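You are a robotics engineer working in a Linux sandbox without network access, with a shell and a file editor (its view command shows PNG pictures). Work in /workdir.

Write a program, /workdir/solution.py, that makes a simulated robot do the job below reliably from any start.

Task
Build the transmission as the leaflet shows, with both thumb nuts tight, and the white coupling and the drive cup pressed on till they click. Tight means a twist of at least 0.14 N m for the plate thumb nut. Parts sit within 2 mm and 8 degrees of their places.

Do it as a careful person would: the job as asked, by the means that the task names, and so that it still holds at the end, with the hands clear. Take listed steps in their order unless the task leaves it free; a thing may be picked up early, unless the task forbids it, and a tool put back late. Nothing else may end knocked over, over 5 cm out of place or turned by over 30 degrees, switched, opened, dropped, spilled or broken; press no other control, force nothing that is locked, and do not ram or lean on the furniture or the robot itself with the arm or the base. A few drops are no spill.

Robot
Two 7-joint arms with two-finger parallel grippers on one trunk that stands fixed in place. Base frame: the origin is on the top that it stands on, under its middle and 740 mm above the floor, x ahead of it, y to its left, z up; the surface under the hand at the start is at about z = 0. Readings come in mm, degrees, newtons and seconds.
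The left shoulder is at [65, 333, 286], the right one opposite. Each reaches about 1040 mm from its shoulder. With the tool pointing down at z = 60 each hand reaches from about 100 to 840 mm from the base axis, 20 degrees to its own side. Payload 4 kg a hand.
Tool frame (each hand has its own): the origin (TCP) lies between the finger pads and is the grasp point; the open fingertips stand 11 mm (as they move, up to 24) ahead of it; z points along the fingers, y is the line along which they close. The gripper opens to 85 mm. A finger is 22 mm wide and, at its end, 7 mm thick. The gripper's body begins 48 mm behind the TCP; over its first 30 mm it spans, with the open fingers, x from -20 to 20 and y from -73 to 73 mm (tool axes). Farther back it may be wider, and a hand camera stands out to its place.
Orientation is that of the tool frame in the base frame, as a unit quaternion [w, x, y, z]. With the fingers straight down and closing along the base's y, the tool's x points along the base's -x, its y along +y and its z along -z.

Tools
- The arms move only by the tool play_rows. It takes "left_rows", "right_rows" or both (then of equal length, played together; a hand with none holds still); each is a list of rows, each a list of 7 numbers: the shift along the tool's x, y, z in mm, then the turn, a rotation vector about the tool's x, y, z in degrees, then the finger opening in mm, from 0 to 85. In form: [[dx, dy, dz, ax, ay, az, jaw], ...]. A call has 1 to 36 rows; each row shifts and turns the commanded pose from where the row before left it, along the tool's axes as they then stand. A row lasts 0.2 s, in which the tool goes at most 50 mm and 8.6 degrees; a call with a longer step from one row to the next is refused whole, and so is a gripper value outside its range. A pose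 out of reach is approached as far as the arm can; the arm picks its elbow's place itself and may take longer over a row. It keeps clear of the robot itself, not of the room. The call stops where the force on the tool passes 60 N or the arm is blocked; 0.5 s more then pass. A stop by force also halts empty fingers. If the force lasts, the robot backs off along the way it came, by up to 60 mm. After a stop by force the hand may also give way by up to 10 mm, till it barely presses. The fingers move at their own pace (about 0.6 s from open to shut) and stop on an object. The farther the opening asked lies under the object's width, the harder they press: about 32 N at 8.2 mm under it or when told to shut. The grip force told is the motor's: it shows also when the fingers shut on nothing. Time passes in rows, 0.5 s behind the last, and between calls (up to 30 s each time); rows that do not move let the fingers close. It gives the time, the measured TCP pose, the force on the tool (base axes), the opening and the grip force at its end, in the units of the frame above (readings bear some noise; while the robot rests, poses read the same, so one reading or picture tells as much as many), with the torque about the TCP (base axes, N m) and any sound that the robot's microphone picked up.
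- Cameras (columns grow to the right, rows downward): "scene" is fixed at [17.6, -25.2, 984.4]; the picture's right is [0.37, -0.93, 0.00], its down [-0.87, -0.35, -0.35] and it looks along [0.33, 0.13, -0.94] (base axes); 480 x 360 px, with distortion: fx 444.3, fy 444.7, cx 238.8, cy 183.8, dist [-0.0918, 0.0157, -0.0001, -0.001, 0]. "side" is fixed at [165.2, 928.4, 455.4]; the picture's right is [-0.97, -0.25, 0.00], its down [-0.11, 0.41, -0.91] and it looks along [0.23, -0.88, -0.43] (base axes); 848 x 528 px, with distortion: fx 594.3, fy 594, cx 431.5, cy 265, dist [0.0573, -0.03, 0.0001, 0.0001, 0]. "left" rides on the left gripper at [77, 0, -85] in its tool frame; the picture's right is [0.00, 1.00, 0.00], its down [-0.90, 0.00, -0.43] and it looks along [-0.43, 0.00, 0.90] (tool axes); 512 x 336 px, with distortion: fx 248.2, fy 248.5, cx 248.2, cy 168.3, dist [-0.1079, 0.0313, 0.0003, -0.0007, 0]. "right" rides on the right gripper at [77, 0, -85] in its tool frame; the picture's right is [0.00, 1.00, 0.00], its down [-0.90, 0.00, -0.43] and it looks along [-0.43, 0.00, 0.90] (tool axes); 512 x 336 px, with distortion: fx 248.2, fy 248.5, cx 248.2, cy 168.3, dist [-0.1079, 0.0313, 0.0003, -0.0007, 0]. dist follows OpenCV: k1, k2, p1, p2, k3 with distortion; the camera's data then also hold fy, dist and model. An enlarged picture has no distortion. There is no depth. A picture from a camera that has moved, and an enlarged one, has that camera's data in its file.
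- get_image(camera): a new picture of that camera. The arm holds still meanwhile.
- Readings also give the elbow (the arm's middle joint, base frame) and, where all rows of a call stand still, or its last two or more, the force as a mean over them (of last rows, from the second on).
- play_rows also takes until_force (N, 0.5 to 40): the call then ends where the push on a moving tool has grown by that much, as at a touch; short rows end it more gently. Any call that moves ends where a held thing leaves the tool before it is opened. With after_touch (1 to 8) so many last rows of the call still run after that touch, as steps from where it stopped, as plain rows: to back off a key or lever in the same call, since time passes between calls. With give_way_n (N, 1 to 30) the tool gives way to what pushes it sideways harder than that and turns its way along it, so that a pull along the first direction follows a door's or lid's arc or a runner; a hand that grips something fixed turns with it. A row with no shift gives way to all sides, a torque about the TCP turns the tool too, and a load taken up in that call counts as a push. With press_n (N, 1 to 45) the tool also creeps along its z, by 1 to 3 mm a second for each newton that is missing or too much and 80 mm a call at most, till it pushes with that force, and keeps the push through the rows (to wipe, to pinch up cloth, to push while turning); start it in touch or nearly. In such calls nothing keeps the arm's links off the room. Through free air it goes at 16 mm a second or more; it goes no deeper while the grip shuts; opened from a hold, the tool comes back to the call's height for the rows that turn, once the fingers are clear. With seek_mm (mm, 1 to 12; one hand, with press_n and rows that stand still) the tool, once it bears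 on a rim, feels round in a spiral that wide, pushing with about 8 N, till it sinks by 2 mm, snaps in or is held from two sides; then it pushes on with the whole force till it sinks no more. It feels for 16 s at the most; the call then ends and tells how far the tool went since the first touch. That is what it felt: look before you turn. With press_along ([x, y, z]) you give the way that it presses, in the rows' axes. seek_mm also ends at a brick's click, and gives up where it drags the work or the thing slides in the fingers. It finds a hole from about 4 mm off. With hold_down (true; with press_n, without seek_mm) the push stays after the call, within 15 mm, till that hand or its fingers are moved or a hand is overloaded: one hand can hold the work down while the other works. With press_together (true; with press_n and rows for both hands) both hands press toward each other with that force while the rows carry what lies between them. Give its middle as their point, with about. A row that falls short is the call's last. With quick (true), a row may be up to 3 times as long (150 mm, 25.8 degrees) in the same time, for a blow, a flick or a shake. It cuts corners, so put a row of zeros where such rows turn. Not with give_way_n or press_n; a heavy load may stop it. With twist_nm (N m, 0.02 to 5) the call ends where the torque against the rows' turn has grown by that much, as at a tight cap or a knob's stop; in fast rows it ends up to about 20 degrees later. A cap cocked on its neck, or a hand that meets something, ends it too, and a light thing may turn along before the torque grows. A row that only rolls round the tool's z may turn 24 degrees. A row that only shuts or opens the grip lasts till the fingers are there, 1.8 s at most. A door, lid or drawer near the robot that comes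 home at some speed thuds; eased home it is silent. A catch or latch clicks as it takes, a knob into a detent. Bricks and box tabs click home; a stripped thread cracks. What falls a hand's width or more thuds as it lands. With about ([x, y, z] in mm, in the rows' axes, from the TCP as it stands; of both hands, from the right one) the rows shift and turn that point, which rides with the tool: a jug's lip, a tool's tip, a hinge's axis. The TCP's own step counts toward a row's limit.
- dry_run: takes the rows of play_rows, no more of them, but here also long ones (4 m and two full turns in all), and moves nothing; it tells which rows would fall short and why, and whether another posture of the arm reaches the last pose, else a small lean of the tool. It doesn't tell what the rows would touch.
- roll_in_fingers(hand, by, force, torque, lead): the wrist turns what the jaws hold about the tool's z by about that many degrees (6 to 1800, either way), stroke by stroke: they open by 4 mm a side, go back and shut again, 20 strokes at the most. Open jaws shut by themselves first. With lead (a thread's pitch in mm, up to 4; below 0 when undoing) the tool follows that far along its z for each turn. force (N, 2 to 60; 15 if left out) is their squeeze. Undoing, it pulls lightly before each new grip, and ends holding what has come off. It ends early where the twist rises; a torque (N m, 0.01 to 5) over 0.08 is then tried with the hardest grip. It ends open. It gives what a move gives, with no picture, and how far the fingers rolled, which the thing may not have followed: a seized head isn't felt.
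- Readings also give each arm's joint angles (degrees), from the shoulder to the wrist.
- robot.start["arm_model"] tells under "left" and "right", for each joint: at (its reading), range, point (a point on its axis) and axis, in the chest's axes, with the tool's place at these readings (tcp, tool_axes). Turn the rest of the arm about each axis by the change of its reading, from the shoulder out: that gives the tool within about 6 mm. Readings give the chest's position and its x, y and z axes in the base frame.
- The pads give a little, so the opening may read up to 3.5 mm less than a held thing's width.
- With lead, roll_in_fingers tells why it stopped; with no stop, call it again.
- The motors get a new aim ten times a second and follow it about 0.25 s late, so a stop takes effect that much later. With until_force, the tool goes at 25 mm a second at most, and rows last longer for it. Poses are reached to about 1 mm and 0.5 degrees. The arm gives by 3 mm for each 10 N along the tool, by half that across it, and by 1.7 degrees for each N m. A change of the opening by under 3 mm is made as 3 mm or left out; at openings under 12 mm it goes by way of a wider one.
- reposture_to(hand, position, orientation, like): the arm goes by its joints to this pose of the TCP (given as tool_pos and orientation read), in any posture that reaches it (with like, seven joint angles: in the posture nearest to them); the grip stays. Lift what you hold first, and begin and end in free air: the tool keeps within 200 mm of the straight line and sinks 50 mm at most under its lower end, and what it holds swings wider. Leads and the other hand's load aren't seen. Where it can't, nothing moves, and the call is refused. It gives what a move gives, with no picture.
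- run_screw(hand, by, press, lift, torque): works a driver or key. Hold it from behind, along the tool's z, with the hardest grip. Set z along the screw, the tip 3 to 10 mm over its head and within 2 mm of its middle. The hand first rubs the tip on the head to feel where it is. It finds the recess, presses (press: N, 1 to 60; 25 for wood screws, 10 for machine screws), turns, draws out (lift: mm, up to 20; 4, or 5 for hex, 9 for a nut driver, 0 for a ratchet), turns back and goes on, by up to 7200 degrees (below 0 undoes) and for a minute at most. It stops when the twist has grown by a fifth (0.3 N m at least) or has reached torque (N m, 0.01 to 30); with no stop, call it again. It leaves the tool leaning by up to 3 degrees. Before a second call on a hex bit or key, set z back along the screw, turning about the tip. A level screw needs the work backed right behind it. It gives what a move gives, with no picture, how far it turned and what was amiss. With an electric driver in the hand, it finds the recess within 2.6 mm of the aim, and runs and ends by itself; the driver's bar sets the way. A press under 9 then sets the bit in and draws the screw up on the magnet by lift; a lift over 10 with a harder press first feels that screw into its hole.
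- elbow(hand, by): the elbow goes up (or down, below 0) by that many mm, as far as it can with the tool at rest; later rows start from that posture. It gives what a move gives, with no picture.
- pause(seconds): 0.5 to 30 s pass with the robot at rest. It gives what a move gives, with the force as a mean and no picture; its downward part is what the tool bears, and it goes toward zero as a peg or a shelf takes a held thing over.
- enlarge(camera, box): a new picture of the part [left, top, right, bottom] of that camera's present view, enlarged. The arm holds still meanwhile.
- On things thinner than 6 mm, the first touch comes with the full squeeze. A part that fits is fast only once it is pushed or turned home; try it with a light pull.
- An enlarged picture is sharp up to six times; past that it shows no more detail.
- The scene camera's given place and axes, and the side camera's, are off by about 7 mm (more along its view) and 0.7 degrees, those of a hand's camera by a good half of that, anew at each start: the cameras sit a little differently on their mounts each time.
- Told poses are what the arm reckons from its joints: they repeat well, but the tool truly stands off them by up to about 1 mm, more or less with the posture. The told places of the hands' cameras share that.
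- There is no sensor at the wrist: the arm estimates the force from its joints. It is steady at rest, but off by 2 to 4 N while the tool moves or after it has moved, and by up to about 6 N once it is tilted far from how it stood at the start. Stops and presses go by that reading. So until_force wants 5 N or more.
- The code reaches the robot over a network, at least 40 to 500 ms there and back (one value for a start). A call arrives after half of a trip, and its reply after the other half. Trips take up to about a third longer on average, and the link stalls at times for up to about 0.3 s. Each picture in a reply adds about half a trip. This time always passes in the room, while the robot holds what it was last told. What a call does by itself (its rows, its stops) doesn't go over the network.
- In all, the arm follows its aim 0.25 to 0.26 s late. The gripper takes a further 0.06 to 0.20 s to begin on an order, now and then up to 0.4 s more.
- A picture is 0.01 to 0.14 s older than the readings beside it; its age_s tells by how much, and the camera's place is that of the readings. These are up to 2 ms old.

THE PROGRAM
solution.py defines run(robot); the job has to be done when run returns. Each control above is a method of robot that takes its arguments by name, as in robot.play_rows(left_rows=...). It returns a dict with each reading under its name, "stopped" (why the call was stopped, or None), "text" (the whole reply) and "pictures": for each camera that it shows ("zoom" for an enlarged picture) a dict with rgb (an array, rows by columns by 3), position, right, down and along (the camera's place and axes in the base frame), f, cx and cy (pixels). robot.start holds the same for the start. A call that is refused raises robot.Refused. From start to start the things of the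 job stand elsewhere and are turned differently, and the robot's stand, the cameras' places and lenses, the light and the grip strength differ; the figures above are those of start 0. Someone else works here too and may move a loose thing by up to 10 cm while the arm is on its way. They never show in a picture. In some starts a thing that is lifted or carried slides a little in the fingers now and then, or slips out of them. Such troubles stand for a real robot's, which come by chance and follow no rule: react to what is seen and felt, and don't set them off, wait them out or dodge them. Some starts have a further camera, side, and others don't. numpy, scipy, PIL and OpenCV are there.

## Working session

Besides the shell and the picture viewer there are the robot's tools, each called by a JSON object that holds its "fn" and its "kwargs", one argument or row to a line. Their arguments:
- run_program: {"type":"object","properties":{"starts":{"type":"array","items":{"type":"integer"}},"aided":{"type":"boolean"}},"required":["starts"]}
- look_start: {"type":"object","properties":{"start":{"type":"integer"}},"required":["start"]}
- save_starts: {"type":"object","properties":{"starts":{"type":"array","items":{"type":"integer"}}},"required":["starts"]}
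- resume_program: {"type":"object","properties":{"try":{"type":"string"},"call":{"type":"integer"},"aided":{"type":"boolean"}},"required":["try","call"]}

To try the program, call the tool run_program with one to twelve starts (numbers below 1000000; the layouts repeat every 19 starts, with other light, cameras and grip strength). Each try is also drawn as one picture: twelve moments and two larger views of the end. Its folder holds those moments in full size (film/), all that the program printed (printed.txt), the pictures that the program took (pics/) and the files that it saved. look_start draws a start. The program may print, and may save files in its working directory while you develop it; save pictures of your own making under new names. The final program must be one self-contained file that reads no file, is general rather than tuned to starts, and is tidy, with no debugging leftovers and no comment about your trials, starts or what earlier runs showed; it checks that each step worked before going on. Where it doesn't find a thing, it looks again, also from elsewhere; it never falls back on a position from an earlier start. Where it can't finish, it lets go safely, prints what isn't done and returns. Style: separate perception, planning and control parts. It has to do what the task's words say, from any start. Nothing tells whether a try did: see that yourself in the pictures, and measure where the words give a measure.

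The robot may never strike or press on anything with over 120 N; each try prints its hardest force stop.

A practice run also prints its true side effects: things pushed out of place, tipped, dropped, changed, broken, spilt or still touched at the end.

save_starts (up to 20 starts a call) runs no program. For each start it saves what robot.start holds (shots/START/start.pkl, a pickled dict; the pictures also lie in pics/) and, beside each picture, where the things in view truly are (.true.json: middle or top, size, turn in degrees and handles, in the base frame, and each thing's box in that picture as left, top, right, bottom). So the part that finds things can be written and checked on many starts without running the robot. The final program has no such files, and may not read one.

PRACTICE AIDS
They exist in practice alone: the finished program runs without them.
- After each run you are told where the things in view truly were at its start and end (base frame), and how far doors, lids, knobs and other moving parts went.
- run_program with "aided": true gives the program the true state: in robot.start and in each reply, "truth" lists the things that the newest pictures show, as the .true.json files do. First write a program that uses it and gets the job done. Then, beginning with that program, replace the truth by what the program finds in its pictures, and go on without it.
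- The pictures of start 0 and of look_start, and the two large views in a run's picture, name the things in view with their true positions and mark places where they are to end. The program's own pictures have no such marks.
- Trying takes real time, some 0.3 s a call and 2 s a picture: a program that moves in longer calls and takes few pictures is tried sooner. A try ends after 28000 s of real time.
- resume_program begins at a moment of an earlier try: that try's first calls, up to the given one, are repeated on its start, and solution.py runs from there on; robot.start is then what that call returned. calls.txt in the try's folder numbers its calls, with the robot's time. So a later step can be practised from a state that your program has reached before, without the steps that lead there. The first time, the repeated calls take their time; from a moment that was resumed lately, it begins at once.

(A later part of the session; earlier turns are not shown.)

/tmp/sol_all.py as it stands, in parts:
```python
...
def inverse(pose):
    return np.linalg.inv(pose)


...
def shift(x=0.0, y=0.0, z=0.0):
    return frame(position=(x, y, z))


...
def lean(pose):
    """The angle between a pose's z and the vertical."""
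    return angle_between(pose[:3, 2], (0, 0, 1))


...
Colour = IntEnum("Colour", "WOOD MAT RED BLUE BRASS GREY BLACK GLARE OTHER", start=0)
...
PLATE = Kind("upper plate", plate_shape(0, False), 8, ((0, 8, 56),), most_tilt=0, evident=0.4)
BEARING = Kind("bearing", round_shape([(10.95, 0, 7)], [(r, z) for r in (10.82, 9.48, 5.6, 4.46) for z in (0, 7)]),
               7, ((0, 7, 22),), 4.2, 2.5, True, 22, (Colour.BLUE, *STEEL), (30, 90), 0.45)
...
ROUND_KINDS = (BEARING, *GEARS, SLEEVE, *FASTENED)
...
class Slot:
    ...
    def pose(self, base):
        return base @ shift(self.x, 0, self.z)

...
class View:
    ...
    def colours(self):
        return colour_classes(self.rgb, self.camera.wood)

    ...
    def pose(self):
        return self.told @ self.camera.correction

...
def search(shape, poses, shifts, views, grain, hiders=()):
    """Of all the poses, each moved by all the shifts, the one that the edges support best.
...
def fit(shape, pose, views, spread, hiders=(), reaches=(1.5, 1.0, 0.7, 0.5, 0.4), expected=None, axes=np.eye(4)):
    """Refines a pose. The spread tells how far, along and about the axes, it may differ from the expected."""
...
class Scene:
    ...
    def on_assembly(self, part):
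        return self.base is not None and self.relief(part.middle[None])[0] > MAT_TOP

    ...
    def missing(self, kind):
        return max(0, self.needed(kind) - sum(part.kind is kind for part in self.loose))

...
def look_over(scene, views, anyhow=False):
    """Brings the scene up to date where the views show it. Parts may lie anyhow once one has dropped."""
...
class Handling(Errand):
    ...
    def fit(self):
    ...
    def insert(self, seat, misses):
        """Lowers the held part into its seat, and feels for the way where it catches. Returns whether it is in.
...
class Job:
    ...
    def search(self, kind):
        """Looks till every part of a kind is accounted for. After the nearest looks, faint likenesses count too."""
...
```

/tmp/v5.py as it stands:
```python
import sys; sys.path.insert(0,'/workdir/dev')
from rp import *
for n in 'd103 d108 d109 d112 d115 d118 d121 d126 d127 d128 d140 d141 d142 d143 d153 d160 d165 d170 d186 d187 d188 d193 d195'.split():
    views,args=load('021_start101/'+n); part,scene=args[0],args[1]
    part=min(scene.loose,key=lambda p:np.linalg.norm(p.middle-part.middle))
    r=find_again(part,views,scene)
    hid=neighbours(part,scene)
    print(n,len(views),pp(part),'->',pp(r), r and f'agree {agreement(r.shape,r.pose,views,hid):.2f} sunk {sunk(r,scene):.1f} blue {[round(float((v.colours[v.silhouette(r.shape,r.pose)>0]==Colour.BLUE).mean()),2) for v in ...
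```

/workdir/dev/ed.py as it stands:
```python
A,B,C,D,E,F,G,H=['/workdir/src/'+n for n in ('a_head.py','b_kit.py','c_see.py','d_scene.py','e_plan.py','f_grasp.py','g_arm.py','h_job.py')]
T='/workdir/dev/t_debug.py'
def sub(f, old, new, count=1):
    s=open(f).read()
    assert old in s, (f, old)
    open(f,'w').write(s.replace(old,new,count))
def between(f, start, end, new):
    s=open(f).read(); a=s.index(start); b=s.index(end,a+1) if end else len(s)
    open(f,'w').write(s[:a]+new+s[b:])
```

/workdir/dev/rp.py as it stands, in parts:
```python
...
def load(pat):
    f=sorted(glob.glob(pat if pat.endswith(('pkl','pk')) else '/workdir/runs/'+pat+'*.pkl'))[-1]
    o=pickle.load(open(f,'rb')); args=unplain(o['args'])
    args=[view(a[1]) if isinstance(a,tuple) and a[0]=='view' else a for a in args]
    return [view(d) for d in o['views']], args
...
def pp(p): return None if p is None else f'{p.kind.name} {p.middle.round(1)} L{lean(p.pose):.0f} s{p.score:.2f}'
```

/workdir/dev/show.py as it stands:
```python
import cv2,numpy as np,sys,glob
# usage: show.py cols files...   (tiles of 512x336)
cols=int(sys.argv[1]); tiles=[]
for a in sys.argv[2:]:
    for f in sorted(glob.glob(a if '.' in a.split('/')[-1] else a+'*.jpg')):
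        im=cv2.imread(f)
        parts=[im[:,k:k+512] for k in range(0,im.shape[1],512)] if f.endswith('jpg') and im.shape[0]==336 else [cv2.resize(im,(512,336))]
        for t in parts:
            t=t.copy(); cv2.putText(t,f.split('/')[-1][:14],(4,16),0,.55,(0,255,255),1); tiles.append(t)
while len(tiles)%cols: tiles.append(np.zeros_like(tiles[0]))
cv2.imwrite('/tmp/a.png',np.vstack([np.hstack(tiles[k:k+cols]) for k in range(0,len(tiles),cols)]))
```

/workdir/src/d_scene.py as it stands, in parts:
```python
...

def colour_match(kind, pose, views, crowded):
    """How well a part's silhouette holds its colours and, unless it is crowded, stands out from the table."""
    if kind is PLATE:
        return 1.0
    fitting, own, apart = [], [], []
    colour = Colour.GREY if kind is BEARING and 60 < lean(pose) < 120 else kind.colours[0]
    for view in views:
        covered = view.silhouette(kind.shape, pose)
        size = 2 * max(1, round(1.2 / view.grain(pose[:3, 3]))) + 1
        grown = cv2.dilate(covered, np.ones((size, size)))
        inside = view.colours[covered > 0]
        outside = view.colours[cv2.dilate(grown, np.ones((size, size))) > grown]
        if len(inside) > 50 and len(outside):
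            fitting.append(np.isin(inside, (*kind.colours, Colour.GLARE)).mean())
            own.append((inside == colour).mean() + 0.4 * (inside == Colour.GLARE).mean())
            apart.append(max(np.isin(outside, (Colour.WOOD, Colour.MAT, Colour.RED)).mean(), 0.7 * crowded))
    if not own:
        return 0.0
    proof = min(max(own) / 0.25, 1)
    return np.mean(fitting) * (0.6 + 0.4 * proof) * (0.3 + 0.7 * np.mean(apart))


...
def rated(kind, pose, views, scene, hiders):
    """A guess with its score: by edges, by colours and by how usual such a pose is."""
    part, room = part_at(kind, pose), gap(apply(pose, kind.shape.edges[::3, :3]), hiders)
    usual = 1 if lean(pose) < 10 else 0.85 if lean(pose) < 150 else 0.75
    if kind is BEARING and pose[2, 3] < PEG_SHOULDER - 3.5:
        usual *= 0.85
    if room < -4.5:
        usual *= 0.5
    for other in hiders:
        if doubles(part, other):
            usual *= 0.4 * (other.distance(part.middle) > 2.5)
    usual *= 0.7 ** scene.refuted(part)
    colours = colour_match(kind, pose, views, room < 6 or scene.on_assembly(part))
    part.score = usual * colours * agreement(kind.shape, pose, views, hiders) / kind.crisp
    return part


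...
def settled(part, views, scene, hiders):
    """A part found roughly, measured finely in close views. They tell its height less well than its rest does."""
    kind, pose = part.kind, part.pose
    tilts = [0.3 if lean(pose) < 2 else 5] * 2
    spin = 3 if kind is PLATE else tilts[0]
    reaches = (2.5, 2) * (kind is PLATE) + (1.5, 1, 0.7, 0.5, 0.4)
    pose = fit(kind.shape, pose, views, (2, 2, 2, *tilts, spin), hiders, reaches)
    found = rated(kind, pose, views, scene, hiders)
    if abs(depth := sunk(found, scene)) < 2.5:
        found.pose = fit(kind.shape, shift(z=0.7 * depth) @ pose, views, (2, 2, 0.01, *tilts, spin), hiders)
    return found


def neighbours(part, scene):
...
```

```bash
cd /workdir/dev; cat > /tmp/e3.py <<'E'
import sys; sys.path.insert(0,'/workdir/dev')
from ed import *
sub(D,'''        found.pose = fit(kind.shape, shift(z=0.7 * depth) @ pose, views, (2, 2, 0.01, *tilts, spin), hiders)
''','''        found.pose = fit(kind.shape, shift(z=0.7 * depth) @ pose, views, (2, 2, 0.01, *tilts, spin), hiders)
    else:
        found.score *= 0.75
''')
sub(D,'''    colour = Colour.GREY if kind is BEARING and 60 < lean(pose) < 120 else kind.colours[0]
''','''    colour = Colour.GREY if on_edge(kind, pose) else kind.colours[0]
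''')
sub(D,'''def colour_match(kind''','''def on_edge(kind, pose):
    """Whether a pose is that of a bearing on its rim, which shows little of its blue."""
    return kind is BEARING and 60 < lean(pose) < 120


def colour_match(kind''')
sub(D,'''    if room < -4.5:
''','''    if on_edge(kind, pose) and scene.on_assembly(part):
        usual *= 0.6
    if room < -4.5:
''')
E
python3 /tmp/e3.py; export OMP_NUM_THREADS=1 OPENBLAS_NUM_THREADS=1; python3 /tmp/v5.py | grep -v "None None" | cut -c1-150; cat > /tmp/v7.py <<'E'
import sys,re; sys.path.insert(0,'/workdir/dev')
from rp import *
from multiprocessing import Pool
def f(a):
    n,line=a
    views,args=load(n); scene=args[0]; t=time.time()
    old=[p.pose[:3,3] for p in scene.loose]
    look_over(scene,views,True)
    new=[p for p in scene.loose if all(np.linalg.norm(p.pose[:3,3]-o)>4 for o in old)]
    return f"{n[4:]} {time.time()-t:.0f}s miss {[k.name for k in (*ROUND_KINDS,PLATE) if scene.missing(k)]} {'; '.join(pp(p) for p in new)}\n     was {line}"
jobs=[]
for fn in sorted(glob.glob('/workdir/runs/02[01]_*/printed.txt')):
    ls=[l for l in open(fn) if '  over d' in l][1:]
    if 'start100' in fn: ls=ls[:4]
    if 'start101' in fn: ls=[l for l in ls if re.search('d080|d085|d111|d113|d114|d117|d125',l)]
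    if '020_' in fn: ls=[l for l in ls if 'bearing' in l or 'sleeve' in l]
    for l in ls: jobs.append((fn.split('/')[-2]+'/'+re.search(r'over (d\d+) ',l)[1],l[l.index('missing')+8:].strip()))
print(len(jobs),flush=True)
for r in Pool(2).imap(f,jobs): print(re.sub(' +',' ',r),flush=True)
E
python3 /tmp/v7.py > /tmp/r2.txt 2>&1; cut -c1-170 /tmp/r2.txt
```

```text
d193 3 bearing [498.4 198.7   9.3] L90 s0.20 -> bearing [498.3 198.7  10.7] L89 s0.42 agree 0.72 sunk 0.2 blue [0.0, 0.0, 0.0]
Still running in the background as job /tmp/bash_jobs.1000/fcca51a247c3 (pid 8023).
```

```bash
cd /workdir/runs; show(){ echo "== $1"; cut -c1-190 021_start$1/printed.txt | awk -F'[][ ]' -v a=$2 -v b=$3 '{if($2+0>0) c=$2+0} c>=a && c<=b' | grep -v '^ *$' | grep -v TROUBLES | tr -s ' '; }; show 104 232 300; show 107 78 150; show 108 372 410
```

```text
== 104
[237 t466] again idler gear d042 0.9s [262.57 6.85 28.49] lean 122.6 hd 51.5 moved [-0.74 1.04 -0.22] s0.52 
[240 t471] there True [262.5 6.65 28.71] 0.41/0.48 d043
[245 t480] hand d044 0.1s foot [-18.88 0.62 30.4 ] change [0.31 0.62 2.13] [0.02 2.18 0.18] s0.36
[246 t480] REFUSED reposture_to was refused: it found no way there; nothing moved
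[251 t493] base d045 0.3s [340.1 0.06 -0.06] lean 0.1 hd -88.8 moved [ 0.42 1.44 -0.77] s0.84
[255 t500] hand d046 0.1s foot [-18.74 0.64 30.53] change [0.15 0.03 0.12] [0.04 0.25 0.23] s0.29
[255 t500] seat d047 vs base [-0.02 0.27 0.2 ] alone [ 0.05 0.07 -0.15]
[257 t504] touch idler gear over 18.2 [ 0.03 -1.35] F [-0.5 0.4 -0.7]
[258 t508] touch idler gear over 1.4 [-1.94 -1.42] F [-4.4 -1. 4. ]
[264 t518] base d048 0.1s None
idler gear: the base is no longer where it was
[280 t543] base d049 0.2s None
[280 t543] base d050 0.7s [333.99 -0.3 0.16] lean 0.2 hd -98.2 moved [-6.11 -0.37 0.22] s0.71
[280 t543] over d051 4.3s 12 views; missing [] new 
[280 t543] VISIT idler gear 0.6s left
[284 t555] base d052 0.1s [333.96 -0.26 0.03] lean 0.2 hd -98.1 moved [-0.03 0.05 -0.14] s0.81
[284 t555] slot d053 0.1s idler gear misfit [0.57 0.19 0.37] s0.43 
[284 t555] PLAN large gear 1.4s left from [241.22 40.65 28.08] lean 0 tilt 0 w 7.5 open 23.5 cost 0.1 
[289 t564] again large gear d054 0.1s [240.56 40.37 0.06] lean 0.2 hd -0.0 moved [-0.58 -0.2 -0.02] s0.58 
[292 t567] there True [240.62 40.29 -0.02] 0.40/0.46 d055
[297 t574] hand d056 0.1s foot [ 1.25 0.42 63.94] change [ 0.62 0.42 -0.04] [-0.04 0.36 0. ] s0.42
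== 107
[78 t159] again bearing d004 0.1s [244.75 113.11 13.89] lean 0.0 hd 0.0 moved [-1.25 1.31 -0.02] s0.84 
[81 t161] there True [244.78 113.12 14.16] 0.69/0.83 d005
[86 t168] hand d006 0.1s foot [-0.22 0.37 26.32] change [-0.56 0.37 -0.03] [-0.15 0.38 0. ] s0.79
[90 t172] base d007 0.1s [291.52 -49.49 -0.08] lean 0.2 hd -89.8 moved [-0.22 0.26 -0.08] s0.78
[94 t174] hand d008 0.1s foot [-0.25 0.37 26.38] change [-0.03 0. 0.06] [-0.18 -0.01 0. ] s0.82
[94 t174] seat d009 vs base [0.32 0.1 0.15] alone [ 0.08 -0.02 -0.06]
[96 t177] touch bearing over 5.2 [ 0.06 -0.5 ] F [-1.2 -1. -0.1]
[100 t179] hand d010 0.1s foot [-0.29 0.37 26.43] change [-0.03 0. 0.05] [-0.16 -0.03 0. ] s0.82
[100 t179] seat d011 vs base [0.35 0.27 0.14] alone [ 0.08 0.07 -0.03]
[102 t182] touch bearing over 5.3 [-0.23 -0.32] F [-0.8 -1. 1.3]
[106 t184] hand d012 0.1s foot [-0.33 0.38 26.47] change [-0.04 0.01 0.04] [-0.14 -0.04 0. ] s0.83
[106 t184] seat d013 vs base [0.34 0.15 0.14] alone [ 0.06 0.04 -0.05]
[108 t188] touch bearing over 5.5 [0.28 0.18] F [ 0.2 -1.2 0.7]
[112 t190] hand d014 0.1s foot [-0.33 0.38 26.5 ] change [-0. -0. 0.03] [-0.12 -0.03 0. ] s0.83
[112 t190] seat d015 vs base [0.4 0.15 0.19] alone [ 0.11 0. -0.05]
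[114 t193] touch bearing over 5.5 [ 0.3 -0.72] F [-0.2 -0.7 0. ]
[118 t195] hand d016 0.1s foot [-0.35 0.39 26.54] change [-0.02 0.01 0.03] [-0.11 -0.05 0. ] s0.84
[118 t195] seat d017 vs base [0.32 0.2 0.14] alone [ 0.08 0.02 -0.05]
[120 t198] touch bearing over 4.8 [-0.11 -0.97] F [-0.8 -0.8 0.7]
[124 t200] hand d018 0.1s foot [-0.36 0.4 26.57] change [-0.02 0.01 0.04] [-0.09 -0.01 0. ] s0.84
[124 t200] seat d019 vs base [ 0.15 -0.03 0.07] alone [ 0.02 0. -0.04]
[126 t204] touch bearing over 5.5 [-0.33 -0.5 ] F [-0.9 -1.2 1.3]
[131 t209] hand d020 0.1s foot [-0.37 0.4 26.62] change [-0.01 -0. 0.04] [-0.07 0.05 0. ] s0.83
lower motor bearing: the bearing does not go in
== 108
[376 t713] again bearing d085 0.1s [242.88 375.15 13.67] lean 0.0 hd 0.0 moved [-0.81 -0.63 -0.07] s0.84 
[379 t717] there True [242.98 375.22 13.83] 0.81/0.80 d086
upper idler bearing: the fingers did not get hold of the bearing
[401 t755] over d087 1.0s 12 views; missing [] new bearing [244. 376. 18.] L0 s0.71 ;
[401 t755] PLAN upper idler bearing 41.3s left from [296.02 375.92 17.78] lean 0 tilt -5 w 22 open 38 cost 6.2 
[406 t797] again bearing d088 0.1s [296.19 375.73 14.24] lean 0.1 hd -0.0 moved [ 0.18 -0.2 -0.04] s0.82 
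[409 t800] there True [296.19 375.63 14.06] 0.77/0.80 d089
```

```bash
cd /workdir/runs; show(){ echo "== $1"; cut -c1-190 021_start$1/printed.txt | awk -F'[][ ]' -v a=$2 -v b=$3 '{if($2+0>0) c=$2+0} c>=a && c<=b' | grep -v '^ *$' | grep -v TROUBLES | tr -s ' '; }; show 107 135 180; show 108 366 372;  show 108 430 450; lg(){ awk -v a=$2 -v b=$3 '$1>=a && $1<=b' 021_start$1/log.txt | tr -s ' ' | cut -c1-250; }; lg 108 377 385; lg 108 438 445; lg 104 256 260; lg 107 95 97; cut -c1-170 /tmp/r2.txt | head -5
```

```text
== 107
[151 t243] base d021 0.2s [291.51 -50.01 -0.14] lean 0.1 hd -89.8 moved [-0.02 -0.52 -0.05] s0.81
[151 t243] over d022 3.6s 12 views; missing [] new 
[151 t243] PLAN lower motor bearing 10.6s left from [244.43 112.62 16.88] lean 0 tilt 0 w 22 open 38 cost 2.7 
[156 t263] again bearing d023 0.1s [244.66 112.38 13.92] lean 0.0 hd -0.0 moved [ 0.23 -0.24 0.53] s0.83 
[159 t265] there True [244.8 112.39 13.95] 0.81/0.82 d024
[164 t271] hand d025 0.1s foot [ 0.04 0.33 26.91] change [0.02 0.33 0.05] [-0.13 0.01 -0. ] s0.82
[168 t277] base d026 0.1s [291.55 -49.73 -0.67] lean 0.1 hd -89.8 moved [ 0.04 0.29 -0.54] s0.80
[172 t280] hand d027 0.1s foot [ 0.19 0.34 27.06] change [0.15 0.02 0.16] [ 0.02 0.3 -0. ] s0.83
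[172 t280] seat d028 vs base [ 0.32 -0.19 0.02] alone [ 0.05 -0.11 -0.03]
[174 t283] touch bearing over 2.4 [0.03 0.04] F [-0.1 0.2 0.6]
[180 t289] base d029 0.1s [291.64 -49.63 0.25] lean 0.0 hd -89.8 moved [0.09 0.1 0.92] s0.78
[180 t289] slot d030 0.1s bearing misfit [0.31 0.41 0.3 ] s0.80 
[180 t289] PLAN lower idler bearing 5.3s right from [192.82 224.15 17.73] lean 0 tilt 0 w 22 open 38 cost 2.4 
== 108
[371 t687] base d083 0.1s [321.84 90.38 -0.11] lean 0.0 hd -104.0 moved [ 0.3 -0.2 -0.01] s0.82
[371 t687] slot d084 0.1s bearing misfit [ 0.35 -0.14 2.17] s0.73 
[371 t687] PLAN upper idler bearing 17.3s right from [243.69 375.78 17.24] lean 0 tilt 5 w 22 open 38 cost 3.7 
== 108
[430 t832] base d094 0.1s [323.29 90.32 0.28] lean 0.1 hd -103.8 moved [-0.21 -0.08 0.43] s0.85
[430 t832] slot d095 0.1s bearing misfit [0.79 0.33 1.78] s0.80 
[430 t832] PLAN upper axle bearing 19.8s right from [243.95 376.31 17.94] lean 0 tilt 5 w 22 open 38 cost 6.6 
[436 t864] again bearing d096 0.1s [242.62 376.23 14.05] lean 0.0 hd 0.0 moved [-1.33 -0.08 -0.38] s0.85 
[439 t868] there True [242.67 376.22 14.06] 0.80/0.86 d097
[441 t872] .. play_rows stopped in row 1 (right hand): the held thing left the tool; the commanded pose is now the
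upper axle bearing: the fingers did not get hold of the bearing
377 t714.8 play_rows right [-0.53 -0.87 -0.45 -0.02 0.03 -0.02] 38.0 {} -> [242.5 373.2 129.3] F[-0.5 -2. -0.9] M[ 0.26 0.02 -0.21] w38.4 {}
378 t716.6 play_rows right [-6.99 0.28 77.7 -0.02 -0.04 -0.02] 38.0 {} -> [243.3 372.9 50.4] F[-0.5 -0.6 -1.7] M[ 0.08 -0.03 -0.01] w38.4 {}
380 t719.0 play_rows right [-0.74 0.03 8.45 -0.02 0.06 -0.01] 38.0 {'until_force': 6.0} -> [243.2 372.7 41.9] F[ 0.8 1. -1.1] M[-0.23 0.13 0.11] w38.4 {}
381 t720.7 play_rows right [0. 0. 0. 0. 0. 0.] 13.0 {} -> [243.8 373.5 45.3] F[-1.4 0. 2.7] M[ 0.07 -0.24 0.05] w13.2 {}
382 t722.2 play_rows right [0. 0. 0. 0. 0. 0.] 38.0 {} -> [243.3 372.8 42. ] F[-0.2 -1.5 -0.3] M[ 0.19 -0.05 0.14] w38.4 {}
383 t723.4 play_rows right [0. 0. 0. 0. 0. 0.] 38.0 {} -> [243.3 372.9 42.4] F[-0.2 -1.5 -0.4] M[ 0.23 -0.05 0.12] w38.4 {}
384 t725.5 play_rows right [ 7.21 -0.05 -81.52 -0. 0. -0. ] 38.0 {} -> [243.4 373.1 123.6] F[-0.2 -0.8 -0.6] M[-0.04 0.02 0.03] w38.4 {}
385 t730.1 reposture_to right {} -> [ 522.3 -329.5 712.1] F[ 1.4 -0.4 -0.6] M[0.54 0.14 0.1 ] w38.4 {}
438 t867.9 play_rows right [-6.59 0.1 76.43 0.09 -0.04 -0.04] 38.0 {} -> [243.2 374. 51.3] F[ 0. -1.9 0.6] M[0.15 0.06 0.03] w38.4 {}
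440 t870.2 play_rows right [-0.9 0.18 8.7 -0.09 0.12 -0.06] 38.0 {'until_force': 6.0} -> [243.7 373.9 41.7] F[-1.2 -1.6 -0.9] M[ 0.14 -0.09 0.05] w38.4 {}
441 t872.3 play_rows right [0. 0. 0. 0. 0. 0.] 13.0 {} -> [244.1 374.4 45.2] F[ 0.7 -2.8 -0.2] M[ 0.26 0.18 -0.07] w13.2 {'stopped': 'stopped in row 1 (right hand): the held thing left the tool; the commanded pose is now the measured one', 'stopped i
442 t873.9 play_rows right [0. 0. 0. 0. 0. 0.] 38.0 {} -> [244.1 374.4 45. ] F[ 0.7 -2.4 -1.3] M[ 0.29 0.2 -0.07] w38.4 {}
443 t875.0 play_rows right [0. 0. 0. 0. 0. 0.] 38.0 {} -> [244.1 374.4 45.2] F[ 0.8 -2.4 -1.3] M[ 0.29 0.2 -0.07] w38.4 {}
444 t877.1 play_rows right [ 7.07 -0.05 -81.37 -0. 0. 0. ] 38.0 {} -> [244.6 374.1 126.8] F[ 0.2 -2.5 0.9] M[ 0.35 0.09 -0.18] w38.4 {}
445 t881.8 reposture_to right {} -> [ 521.8 -329.5 712. ] F[-0.1 0.8 1.6] M[0.35 0.21 0.22] w38.4 {}
256 t502.2 play_rows left [-11.13 -0.01 3.42 -0.06 -0.3 -0.27] 22.0 {} -> [327.6 -9.3 64.7] F[-2.6 3.4 10.4] M[-0.91 -0.06 0.16] w30.0 {}
257 t503.7 play_rows left [-22.21 -0.13 7.33 0.25 0.9 1.02] 22.0 {'until_force': 6.0} -> [327.6 -9.7 64.1] F[-0.5 0.4 -0.7] M[-0.09 0.06 -0.08] w30.0 {'stopped': "stopped in row 4 (left hand): the force on the tool changed by as much as was asked; th
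258 t508.5 play_rows left [0.09 0.01 0.27 0. 0. 0. ] 22.0 {'press_n': 6} -> [325.5 -10. 47. ] F[-4.4 -1. 4. ] M[ 0.37 -0.06 -0.18] w30.0 {}
259 t510.2 play_rows left [0. 0. 0. 0. 0. 0.] 39.0 {} -> [325.4 -9.9 46.8] F[-1. -0.7 -1. ] M[ 0.12 0.07 -0.1 ] w38.8 {}
260 t512.2 play_rows left [ 77.53 2.8 -25.67 0. 0. -0. ] 39.0 {} -> [327.6 -9.2 126.5] F[-1.4 0. -1.4] M[ 0.13 -0.11 -0.14] w38.8 {}
95 t175.7 play_rows left [-0.21 0.3 11.7 0.11 0.02 -0.05] 13.0 {} -> [293.1 -9.5 56.3] F[-1.6 -1. -0.4] M[ 0.15 -0.24 0.03] w21.9 {}
96 t177.4 play_rows left [ 0.18 -0.04 13.99 -0.02 0.01 -0.05] 13.0 {'until_force': 6.0} -> [292.6 -10.8 51.5] F[-1.2 -1. -0.1] M[-0.03 -0.21 0.09] w21.9 {'stopped': "stopped in row 5 (left hand): the force on the tool changed by as much as was asked;
97 t178.4 play_rows left [-0.05 -0.07 -8.84 -0. 0. -0. ] 13.0 {} -> [292.9 -10.1 60.4] F[-0.2 -1. -1.7] M[ 0.03 -0.08 0.01] w21.9 {}
46
start53/d008 31s miss [] bearing [360.3 33.5 28. ] L6 s0.46
 was [] new bearing [360. 33. 28.] L6 s0.46 T;
start54/d067 25s miss [] sleeve [ 378.5 -126.8 12.6] L89 s0.35
 was [] new sleeve [ 379. -127. 13.] L89 s0.35 T;
```

```bash
cd /workdir; grep "PLAN idler" runs/021_start104/printed.txt | cut -c1-150; python3 dev/show.py 3 runs/021_start104/d044 runs/021_start104/d046 runs/021_start104/d047 runs/021_start104/d048; cd runs;  show(){ echo "== $1"; cut -c1-190 021_start$1/printed.txt | awk -F'[][ ]' -v a=$2 -v b=$3 '{if($2+0>0) c=$2+0} c>=a && c<=b' | grep -v '^ *$' | grep -v "TROUBLES\|base d\|seat d" | tr -s ' '; }; show 106 512 625; show 109 580 606
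```

```text
[198 t381] PLAN idler gear 1.1s right from [196.42 -75.56  23.76] lean 0 tilt 0 w 7.5 open 23.5 cost 1.3 
[230 t447] PLAN idler gear 4.5s left from [250.89 -10.16  15.79] lean 120 tilt 75 w 31 open 47 cost 18.7 
== 106
[513 t857] again bearing d109 0.1s [244.34 163.97 14.1 ] lean 0.0 hd 0.0 moved [-0.26 0.77 0.34] s0.82 
[516 t860] there True [244.35 164.01 13.94] 0.66/0.81 d110
[521 t866] hand d111 0.1s foot [-0.18 0.17 27.15] change [0.17 0.17 0.02] [-0.01 -0.31 0. ] s0.80
[529 t873] hand d113 0.1s foot [-0.2 0.23 27.1 ] change [-0.02 0.05 -0.05] [-0.04 -0.19 -0. ] s0.79
[531 t878] touch bearing over 3.0 [0.2 0.23] F [ 0.6 -2. 1. ]
[536 t882] .. play_rows stopped in row 1 (right hand): the held thing left the tool; the commanded pose is now the
upper axle bearing: the bearing has slipped out of the fingers
[553 t904] over d116 66.9s 12 views; missing [] new bearing [317. -39. 68.] L0 s0.53 ;
[559 t955] again bearing d117 0.1s [316.68 -38.8 64.25] lean 0.4 hd -74.8 moved [ 0.08 0.04 -0.02] s0.65 
[559 t955] PLAN upper axle bearing 1.1s right from [316.68 -38.77 67.75] lean 0 tilt 0 w 22 open 38 cost 0.2 
[564 t963] again bearing d118 0.1s [316.25 -38.4 63.81] lean 0.5 hd -74.8 moved [-0.43 0.4 -0.44] s0.71 
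[567 t965] there True [316.18 -38.18 63.9 ] 0.77/0.69 d119
[572 t971] hand d120 0.1s foot [ 0.38 0.15 27.27] change [0.52 0.15 0.2 ] [-0.02 0.45 -0. ] s0.77
[580 t977] hand d122 0.1s foot [ 0.34 0.17 27.36] change [-0.04 0.02 0.09] [-0.05 0.19 0. ] s0.77
[582 t983] touch bearing over 3.7 [-0.33 0.56] F [-0.1 0.4 -0.3]
[586 t985] hand d124 0.1s foot [ 0.3 0.17 27.44] change [-0.04 0. 0.08] [-0.05 0.09 0. ] s0.77
[588 t988] touch bearing over 16.5 [ 1.07 -0.34] F [ 1.2 -0.9 1.3]
[592 t990] hand d126 0.1s foot [ 0.26 0.18 27.5 ] change [-0.05 0. 0.06] [-0.07 -0.06 0. ] s0.77
upper axle bearing: the bearing has slipped out of the fingers
[612 t1020] over d129 30.3s 12 views; missing [] new bearing [338. -45. 64.] L2 s0.67 ;
[618 t1070] again bearing d130 0.7s [336.95 -44.82 57.8 ] lean 3.7 hd -89.9 moved [-1.08 -0.12 -2.3 ] s0.53 
[618 t1070] VISIT upper axle bearing 0.5s right
[622 t1074] slot d132 0.1s bearing misfit [0.49 0.31 4.26] s0.71 
== 109
[582 t1271] slot d137 0.1s drive cup misfit [0.5 1.29 0.94] s0.33 
[582 t1271] NO PLAN coupling 2.5s
coupling: the coupling can't be gripped where it seems to lie
[599 t1302] over d138 0.7s 12 views; missing [] new coupling [ 205. -419. 14.] L0 s0.56 ;
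[599 t1302] PLAN coupling 1.3s left from [ 204.68 -418.58 14.05] lean 0 tilt 15 w 16 open 32 cost 5.7 
[605 t1322] again coupling d139 0.3s [ 203.97 -419.06 7.15] lean 0.1 hd -0.0 moved [-0.71 -0.48 0.06] s0.61 
```

View /tmp/a.png

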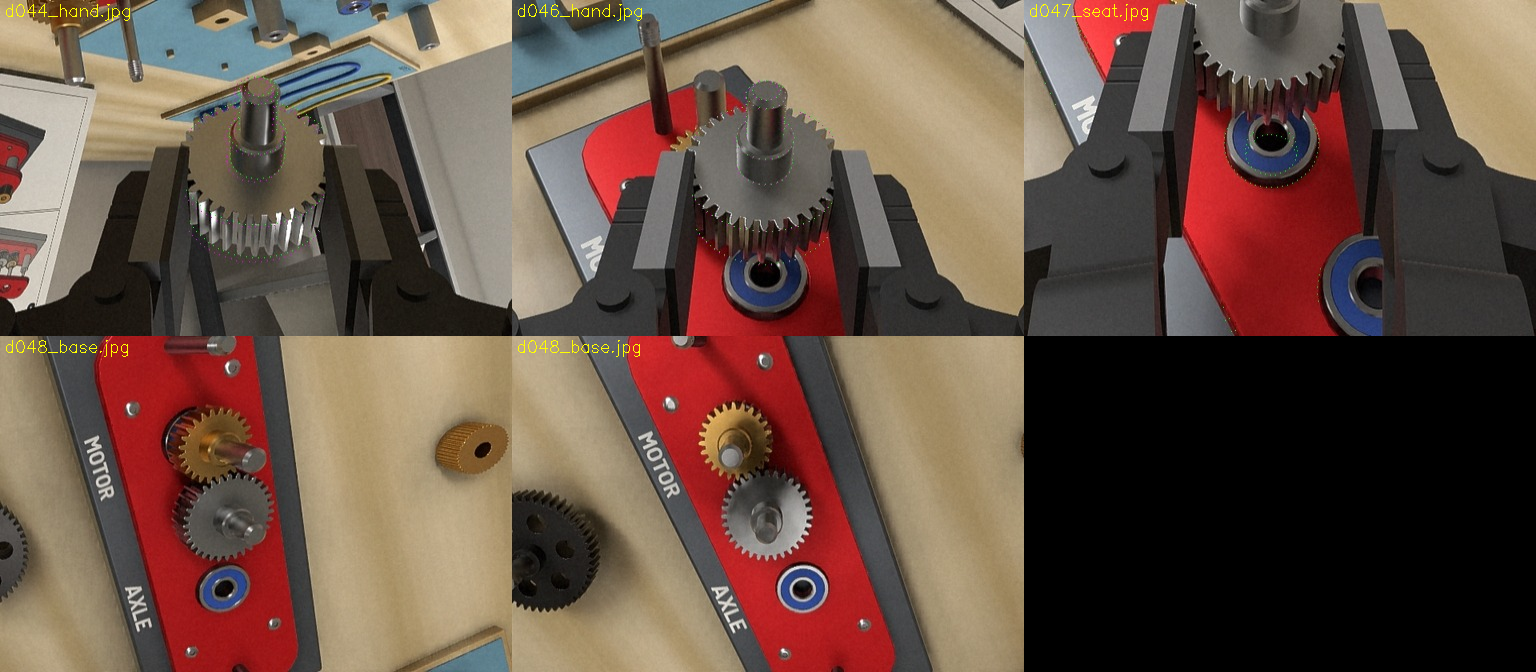

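```bash
cd /workdir/runs; cat > /tmp/s1.py <<'E'
import re,glob,collections
rows=[]
for fn in sorted(glob.glob('/workdir/runs/017_*/printed.txt')+glob.glob('/workdir/runs/02*/printed.txt')):
    cur=None
    for l in open(fn):
        m=re.search(r'PLAN (\w+ \w+ bearing)',l)
        if m: cur=[fn.split('/')[-2],m[1],[],None,None]; rows.append(cur)
        elif 'PLAN' in l: cur=None
        if cur is None: continue
        m=re.search(r'foot \[\s*\S+\s+\S+\s+([\d.]+)',l)
        if m: cur[3]=float(m[1])-24.08
        m=re.search(r'touch bearing over (\S+)',l)
        if m: cur[2].append(float(m[1]))
        m=re.search(r'bearing misfit \[\s*(\S+)\s+(\S+)',l)
        if m and cur[4] is None: cur[4]=float(m[2])
rows=[r for r in rows if r[2]]
for lvl in ('lower','upper motor','upper idler','upper axle'):
    rs=[r for r in rows if r[1].startswith(lvl)]
    one=[r[2][0]-(4-r[3]) for r in rs if len(r[2])==1]
    import numpy as np
    print(lvl,len(rs),'single',len(one),'offset pct',np.percentile(one,(0,10,50,90,100)).round(1))
    for r in rs:
        if len(r[2])>1 or (r[4] or 0)>1.5: print('   ',r[0][4:],r[2],'prot',round(r[3],1),'final',r[4])
E
python3 /tmp/s1.py; wc -l /tmp/r2.txt
```

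```text
lower 109 single 91 offset pct [-0.4 -0.1  0.3  1.   1.6]
    start42 [4.1, 4.1, 4.4, 4.2, 4.6, 4.4] prot 2.8 final 0.31
    start43 [2.8, 3.2, 3.0, 3.5, 2.5] prot 2.8 final -0.02
    start49 [3.0, 3.4, 3.5, 4.4, 3.6, 4.0] prot 2.5 final -0.02
    start49 [3.2, 0.7] prot 3.3 final -0.17
    start50 [3.9, 3.5, 3.6, 3.7, 3.5, 3.4] prot 2.8 final -0.25
    start52 [3.6, 3.6, 4.3, 4.3, 3.9, 4.3] prot 2.7 final 0.1
    start54 [2.9, 2.4] prot 2.6 final 0.58
    start55 [3.4, 2.8, 2.9, 3.8, 3.0, 2.5] prot 3.2 final -0.04
    start62 [3.5, 4.0, 4.0, 3.9, 3.4, 4.1] prot 2.7 final 0.19
    start63 [3.3, 3.5, 3.3, 3.1, 3.3, 3.4] prot 2.2 final 0.31
    start100 [4.1, 4.0, 3.9, 4.6, 3.6, 3.6] prot 2.4 final -0.27
    start103 [3.0, 1.2] prot 2.9 final 0.52
    start106 [3.6, 3.6, 3.4, 4.0, 3.1, 2.7] prot 2.8 final 0.03
    start107 [5.2, 5.3, 5.5, 5.5, 4.8, 5.5] prot 2.5 final None
    start109 [3.0, 3.2, 3.5, 3.5, 2.6] prot 3.0 final 0.13
    start110 [3.1, 3.6, 3.5, 4.4, 3.0] prot 3.0 final 0.62
    start110 [2.2, 0.4] prot 4.0 final 0.2
    start111 [4.4, 3.8, 3.6, 4.4, 3.4, 3.3] prot 2.2 final 0.04
upper motor 46 single 31 offset pct [-0.6 -0.3  0.3  0.8  1.1]
    start60 [4.4, 4.3, 4.4, 4.5, 4.4, 4.4] prot 2.8 final 3.75
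    start60 [4.3, 4.3, 15.1, 4.0] prot 2.2 final 3.68
    start60 [4.3, 4.2, 15.0, 4.3, 15.1, 4.2] prot 2.9 final 3.65
    start60 [3.9, 4.0, 14.9, 3.9] prot 3.1 final 3.89
    start60 [4.9, 4.9, 4.6, 4.7, 15.7, 4.6] prot 2.4 final 3.6
    start60 [4.4, 4.3, 4.0, 4.0, 4.3, 4.0] prot 3.1 final 3.68
    start60 [4.3, 4.3, 4.4, 4.3, 4.3, 4.2] prot 2.6 final 3.62
    start60 [4.4, 4.3, 15.1, 4.4, 15.1, 4.3] prot 2.7 final 3.62
    start60 [5.0, 4.7, 4.6, 4.7, 4.8, 4.7] prot 2.8 final 3.77
    start60 [4.4, 4.3, 4.7, 4.3, 4.5, 4.5] prot 3.1 final 3.56
    start60 [4.7, 4.8, 4.7, 4.5, 4.8, 4.5] prot 3.1 final 3.8
    start60 [4.9, 5.1, 4.9, 5.2, 4.9, 5.0] prot 3.1 final 3.73
    start60 [4.2, 4.5, 4.2, 4.5, 4.3, 4.4] prot 2.9 final 3.64
    start60 [4.7, 4.7, 4.7, 4.6, 4.4, 4.3] prot 2.8 final 3.68
    start60 [4.9, 4.8, 4.8, 4.7, 4.7, 4.7] prot 3.0 final 3.68
upper idler 29 single 28 offset pct [-0.2 -0.1  0.2  1.1  1.5]
    start111 [6.4, 0.5] prot 3.2 final 0.01
upper axle 30 single 28 offset pct [-0.3 -0.1  0.4  1.3  2.3]
    start45 [2.6, 0.1] prot 3.7 final 0.78
    start106 [3.7, 16.5] prot 3.4 final 0.31
75 /tmp/r2.txt
```

```bash
cd /workdir/runs; cat > /tmp/s2.py <<'E'
import re,glob,collections,pickle,sys
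sys.path.insert(0,'/workdir/dev')
from rp import *
rows=[]
for fn in sorted(glob.glob('/workdir/runs/017_*/printed.txt')+glob.glob('/workdir/runs/02*/printed.txt')):
    cur=None
    for l in open(fn):
        m=re.search(r'PLAN (lower \w+) bearing \S+ (\w+) .* tilt (\S+)',l)
        if m: cur=dict(run=fn.split('/')[-2],slot=m[1],hand=m[2],tilt=m[3],t=[],seat=None); rows.append(cur)
        elif 'PLAN' in l: cur=None
        if cur is None: continue
        m=re.search(r'foot \[\s*\S+\s+\S+\s+([\d.]+)',l)
        if m: cur['prot']=float(m[1])-24.08
        m=re.search(r'seat (d\d+)',l)
        if m and not cur['seat']: cur['seat']=m[1]
        m=re.search(r'touch bearing over (\S+)',l)
        if m: cur['t'].append(float(m[1]))
out=[]
for r in rows:
    if not r['t']: continue
    try: views,args=load(r['run']+'/'+r['seat'])
    except Exception as e: continue
    sc=args[1]; T=inverse(sc.base)@views[0].tool
    out.append((r['slot'],round(math.degrees(math.atan2(T[1,1],T[0,1]))%180),round(r['t'][0]-(4-r['prot']),1),r['hand'][0],r['tilt'],r['run'][9:],round(180-lean(views[0].tool),1)))
for s in ('lower motor','lower idler','lower axle'):
    print(s,' '.join(f'{o[1]}:{o[2]}{o[3]}'+('' if o[4]=='0' else '/'+o[4]) for o in sorted(out) if o[0]==s))
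E
python3 /tmp/s2.py; cut -c1-170 /tmp/r2.txt
```

```text
lower motor 7:2.9r 12:2.1l 37:0.8r 41:0.8r 42:1.0r 52:-0.2r 52:0.2r 52:1.3r 58:0.1r 59:-0.1r 59:0.1r 59:0.4r 60:-0.0r 60:0.3r 60:1.9r 61:0.1r 67:0.2r 74:-0.2r 74:-0.2r 84:0.2r 87:0.3l 90:1.4l 165:-0.1l 165:0.3l 165:1.1l 170:2.6l 173:2.0l 174:2.3l 177:1.6l 177:2.2l 177:2.5l 178:1.5l 178:2.6l 180:1.5l 180:2.4l 180:2.7l 180:3.7l
lower idler 56:0.3r 57:-0.1r 57:-0.1r 57:0.0r 57:-0.0r 57:0.1r 57:0.6r 58:0.2r 58:0.4l 58:0.6l 59:0.3r 59:0.6r 60:-0.4r 60:-0.2r 60:-0.1r 60:0.2r 60:0.2r 60:0.3r 60:0.3r 60:0.4r 60:0.5r 65:0.3r 67:-0.0r 67:0.2r 67:0.3r 67:0.7r 67:1.0r 67:1.5r 68:-0.3l 68:0.0l 69:0.2r 73:1.3r 74:0.8r 74:1.5r 75:0.3r 87:0.5r
lower axle 7:0.2r 9:-0.3r 42:0.0r 42:0.0r 43:0.9l 44:-0.1r 44:0.6r 45:-0.1r 45:-0.1r 45:0.2r 45:0.3r 45:2.5r 52:0.3r 57:0.3r 57:2.2r 58:0.1r 58:0.6l 59:0.3r 60:0.3r 60:0.5r 60:0.5r 60:0.5r 65:0.5r 67:0.5r 67:0.9r 67:1.2r 67:1.4r 68:-0.4l 69:-0.2l 72:1.6r 73:0.3r 74:-0.1r 116:0.5r 117:0.1r 149:0.7r 150:-0.1r
46
start53/d008 31s miss [] bearing [360.3 33.5 28. ] L6 s0.46
 was [] new bearing [360. 33. 28.] L6 s0.46 T;
start54/d067 25s miss [] sleeve [ 378.5 -126.8 12.6] L89 s0.35
 was [] new sleeve [ 379. -127. 13.] L89 s0.35 T;
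start55/d076 4s miss [] sleeve [189.5 -47.8 16. ] L0 s0.66
 was [] new sleeve [190. -48. 16.] L0 s0.66 T;
start56/d017 8s miss [] bearing [243.5 42.3 3.4] L0 s0.50
 was [] new bearing [243. 42. 3.] L0 s0.49 T;
start56/d030 4s miss [] bearing [407.1 14.2 2.8] L0 s0.57
 was [] new bearing [407. 14. 3.] L0 s0.57 T;
start58/d024 29s miss [] bearing [239.4 118.4 3.9] L0 s0.57; sleeve [234.1 146.4 7.8] L89 s0.31
 was [] new bearing [239. 118. 4.] L0 s0.57 T; sleeve [234. 146. 8.] L89 s0.31 T;
start58/d038 69s miss ['small gear'] sleeve [232.7 146.2 8. ] L86 s0.41
 was ['small gear'] new sleeve [233. 146. 8.] L86 s0.41 T;
start58/d063 36s miss [] large gear [270.4 -15.9 19.8] L124 s0.46; sleeve [237.4 146. 8.3] L104 s0.38
 was [] new sleeve [237. 146. 8.] L104 s0.36 T; large gear [270. -16. 20.] L124 s0.32 T;
start58/d091 5s miss [] sleeve [303.1 -56.2 16. ] L0 s0.60
 was [] new sleeve [303. -56. 16.] L0 s0.60 T;
start59/d007 5s miss [] bearing [315.8 236.4 10.8] L0 s0.56
 was [] new bearing [316. 236. 11.] L0 s0.56 T;
start60/d044 98s miss ['idler gear'] sleeve [245.2 236.4 14.9] L84 s0.26
 was ['idler gear'] new sleeve [245. 236. 15.] L84 s0.26 T;
start60/d046 90s miss [] sleeve [239.4 235.6 8.2] L92 s0.36; idler gear [173.6 283.9 25.9] L54 s0.22
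 was ['idler gear'] new sleeve [239. 236. 8.] L92 s0.36 T;
start60/d048 37s miss [] idler gear [427.2 227.7 15.1] L118 s0.47; sleeve [237.1 235.8 7.8] L89 s0.46
 was [] new sleeve [237. 236. 8.] L89 s0.46 T; idler gear [427. 228. 15.] L118 s0.35 T;
start62/d097 3s miss [] sleeve [203.1 23.4 15.7] L0 s0.72
 was [] new sleeve [203. 23. 16.] L0 s0.72 T;
start63/d099 4s miss [] bearing [249.4 31.3 3.5] L0 s0.66
 was [] new bearing [249. 31. 4.] L0 s0.66 T;
start64/d060 31s miss ['sleeve'] 
 was ['sleeve'] new
start64/d062 66s miss [] sleeve [402.7 50.3 7.7] L94 s0.32
 was [] new sleeve [403. 50. 8.] L94 s0.32 T;
start64/d079 10s miss [] sleeve [ 186.7 -218.4 22.5] L0 s0.56
 was [] new sleeve [ 187. -218. 22.] L0 s0.56 T;
start100/d027 11s miss [] bearing [370.5 -22.1 11.2] L84 s0.36
 was [] new bearing [371. -22. 11.] L84 s0.26 ;
start100/d102 35s miss [] bearing [243.7 -37.6 3.5] L0 s0.68; bearing [370.5 -22.2 10.2] L86 s0.34
 was [] new bearing [244. -38. 4.] L0 s0.68 ; bearing [246. -36. 17.] L0 s0.30 ;
start100/d113 33s miss [] bearing [371.1 -22.1 9.8] L82 s0.30
 was [] new bearing [246. -38. 17.] L0 s0.31 ;
start100/d116 34s miss [] bearing [370.9 -22.1 10. ] L83 s0.31
 was [] new bearing [245. -38. 17.] L0 s0.31 ;
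start101/d080 5s miss [] bearing [240.1 101.7 3.5] L0 s0.71
 was [] new bearing [240. 102. 3.] L0 s0.71 ;
start101/d085 35s miss [] bearing [413.6 -34.1 17.2] L0 s0.22
 was [] new bearing [249. 96. 18.] L0 s0.31 ;
start101/d111 77s miss [] bearing [498.4 198.4 7.7] L90 s0.33
 was ['bearing'] new
start101/d113 7s miss ['bearing'] 
 was ['bearing'] new
start101/d114 17s miss [] bearing [421.2 -45.1 17.5] L0 s0.24
 was [] new bearing [421. -45. 18.] L0 s0.24 ;
start101/d117 21s miss ['bearing'] 
 was [] new bearing [319. 82. 76.] L9 s0.45 ;
start101/d125 78s miss [] bearing [498.3 198.1 8.7] L90 s0.34
 was ['bearing'] new
start103/d018 11s miss [] bearing [282.2 144.2 3. ] L0 s0.57
 was [] new bearing [282. 144. 3.] L0 s0.56 ;
start103/d054 5s miss [] large gear [115.4 115.7 24.1] L36 s0.50
 was [] new large gear [115. 116. 24.] L36 s0.50 ;
start103/d083 6s miss [] upper plate [ 350.5 -200.6 18.7] L0 s0.92
 was [] new upper plate [ 350. -201. 19.] L0 s0.92 ;
start103/d109 1s miss [] 
 was [] new
start104/d040 9s miss [] idler gear [250.5 -10. 15.3] L119 s0.49
 was [] new idler gear [250. -10. 15.] L119 s0.49 ;
start104/d051 6s miss [] 
 was [] new
start106/d041 80s miss ['small gear'] 
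 was ['small gear'] new
start106/d043 59s miss [] small gear [245.2 521.6 13. ] L88 s0.61
 was [] new small gear [245. 522. 13.] L88 s0.61 ;
```

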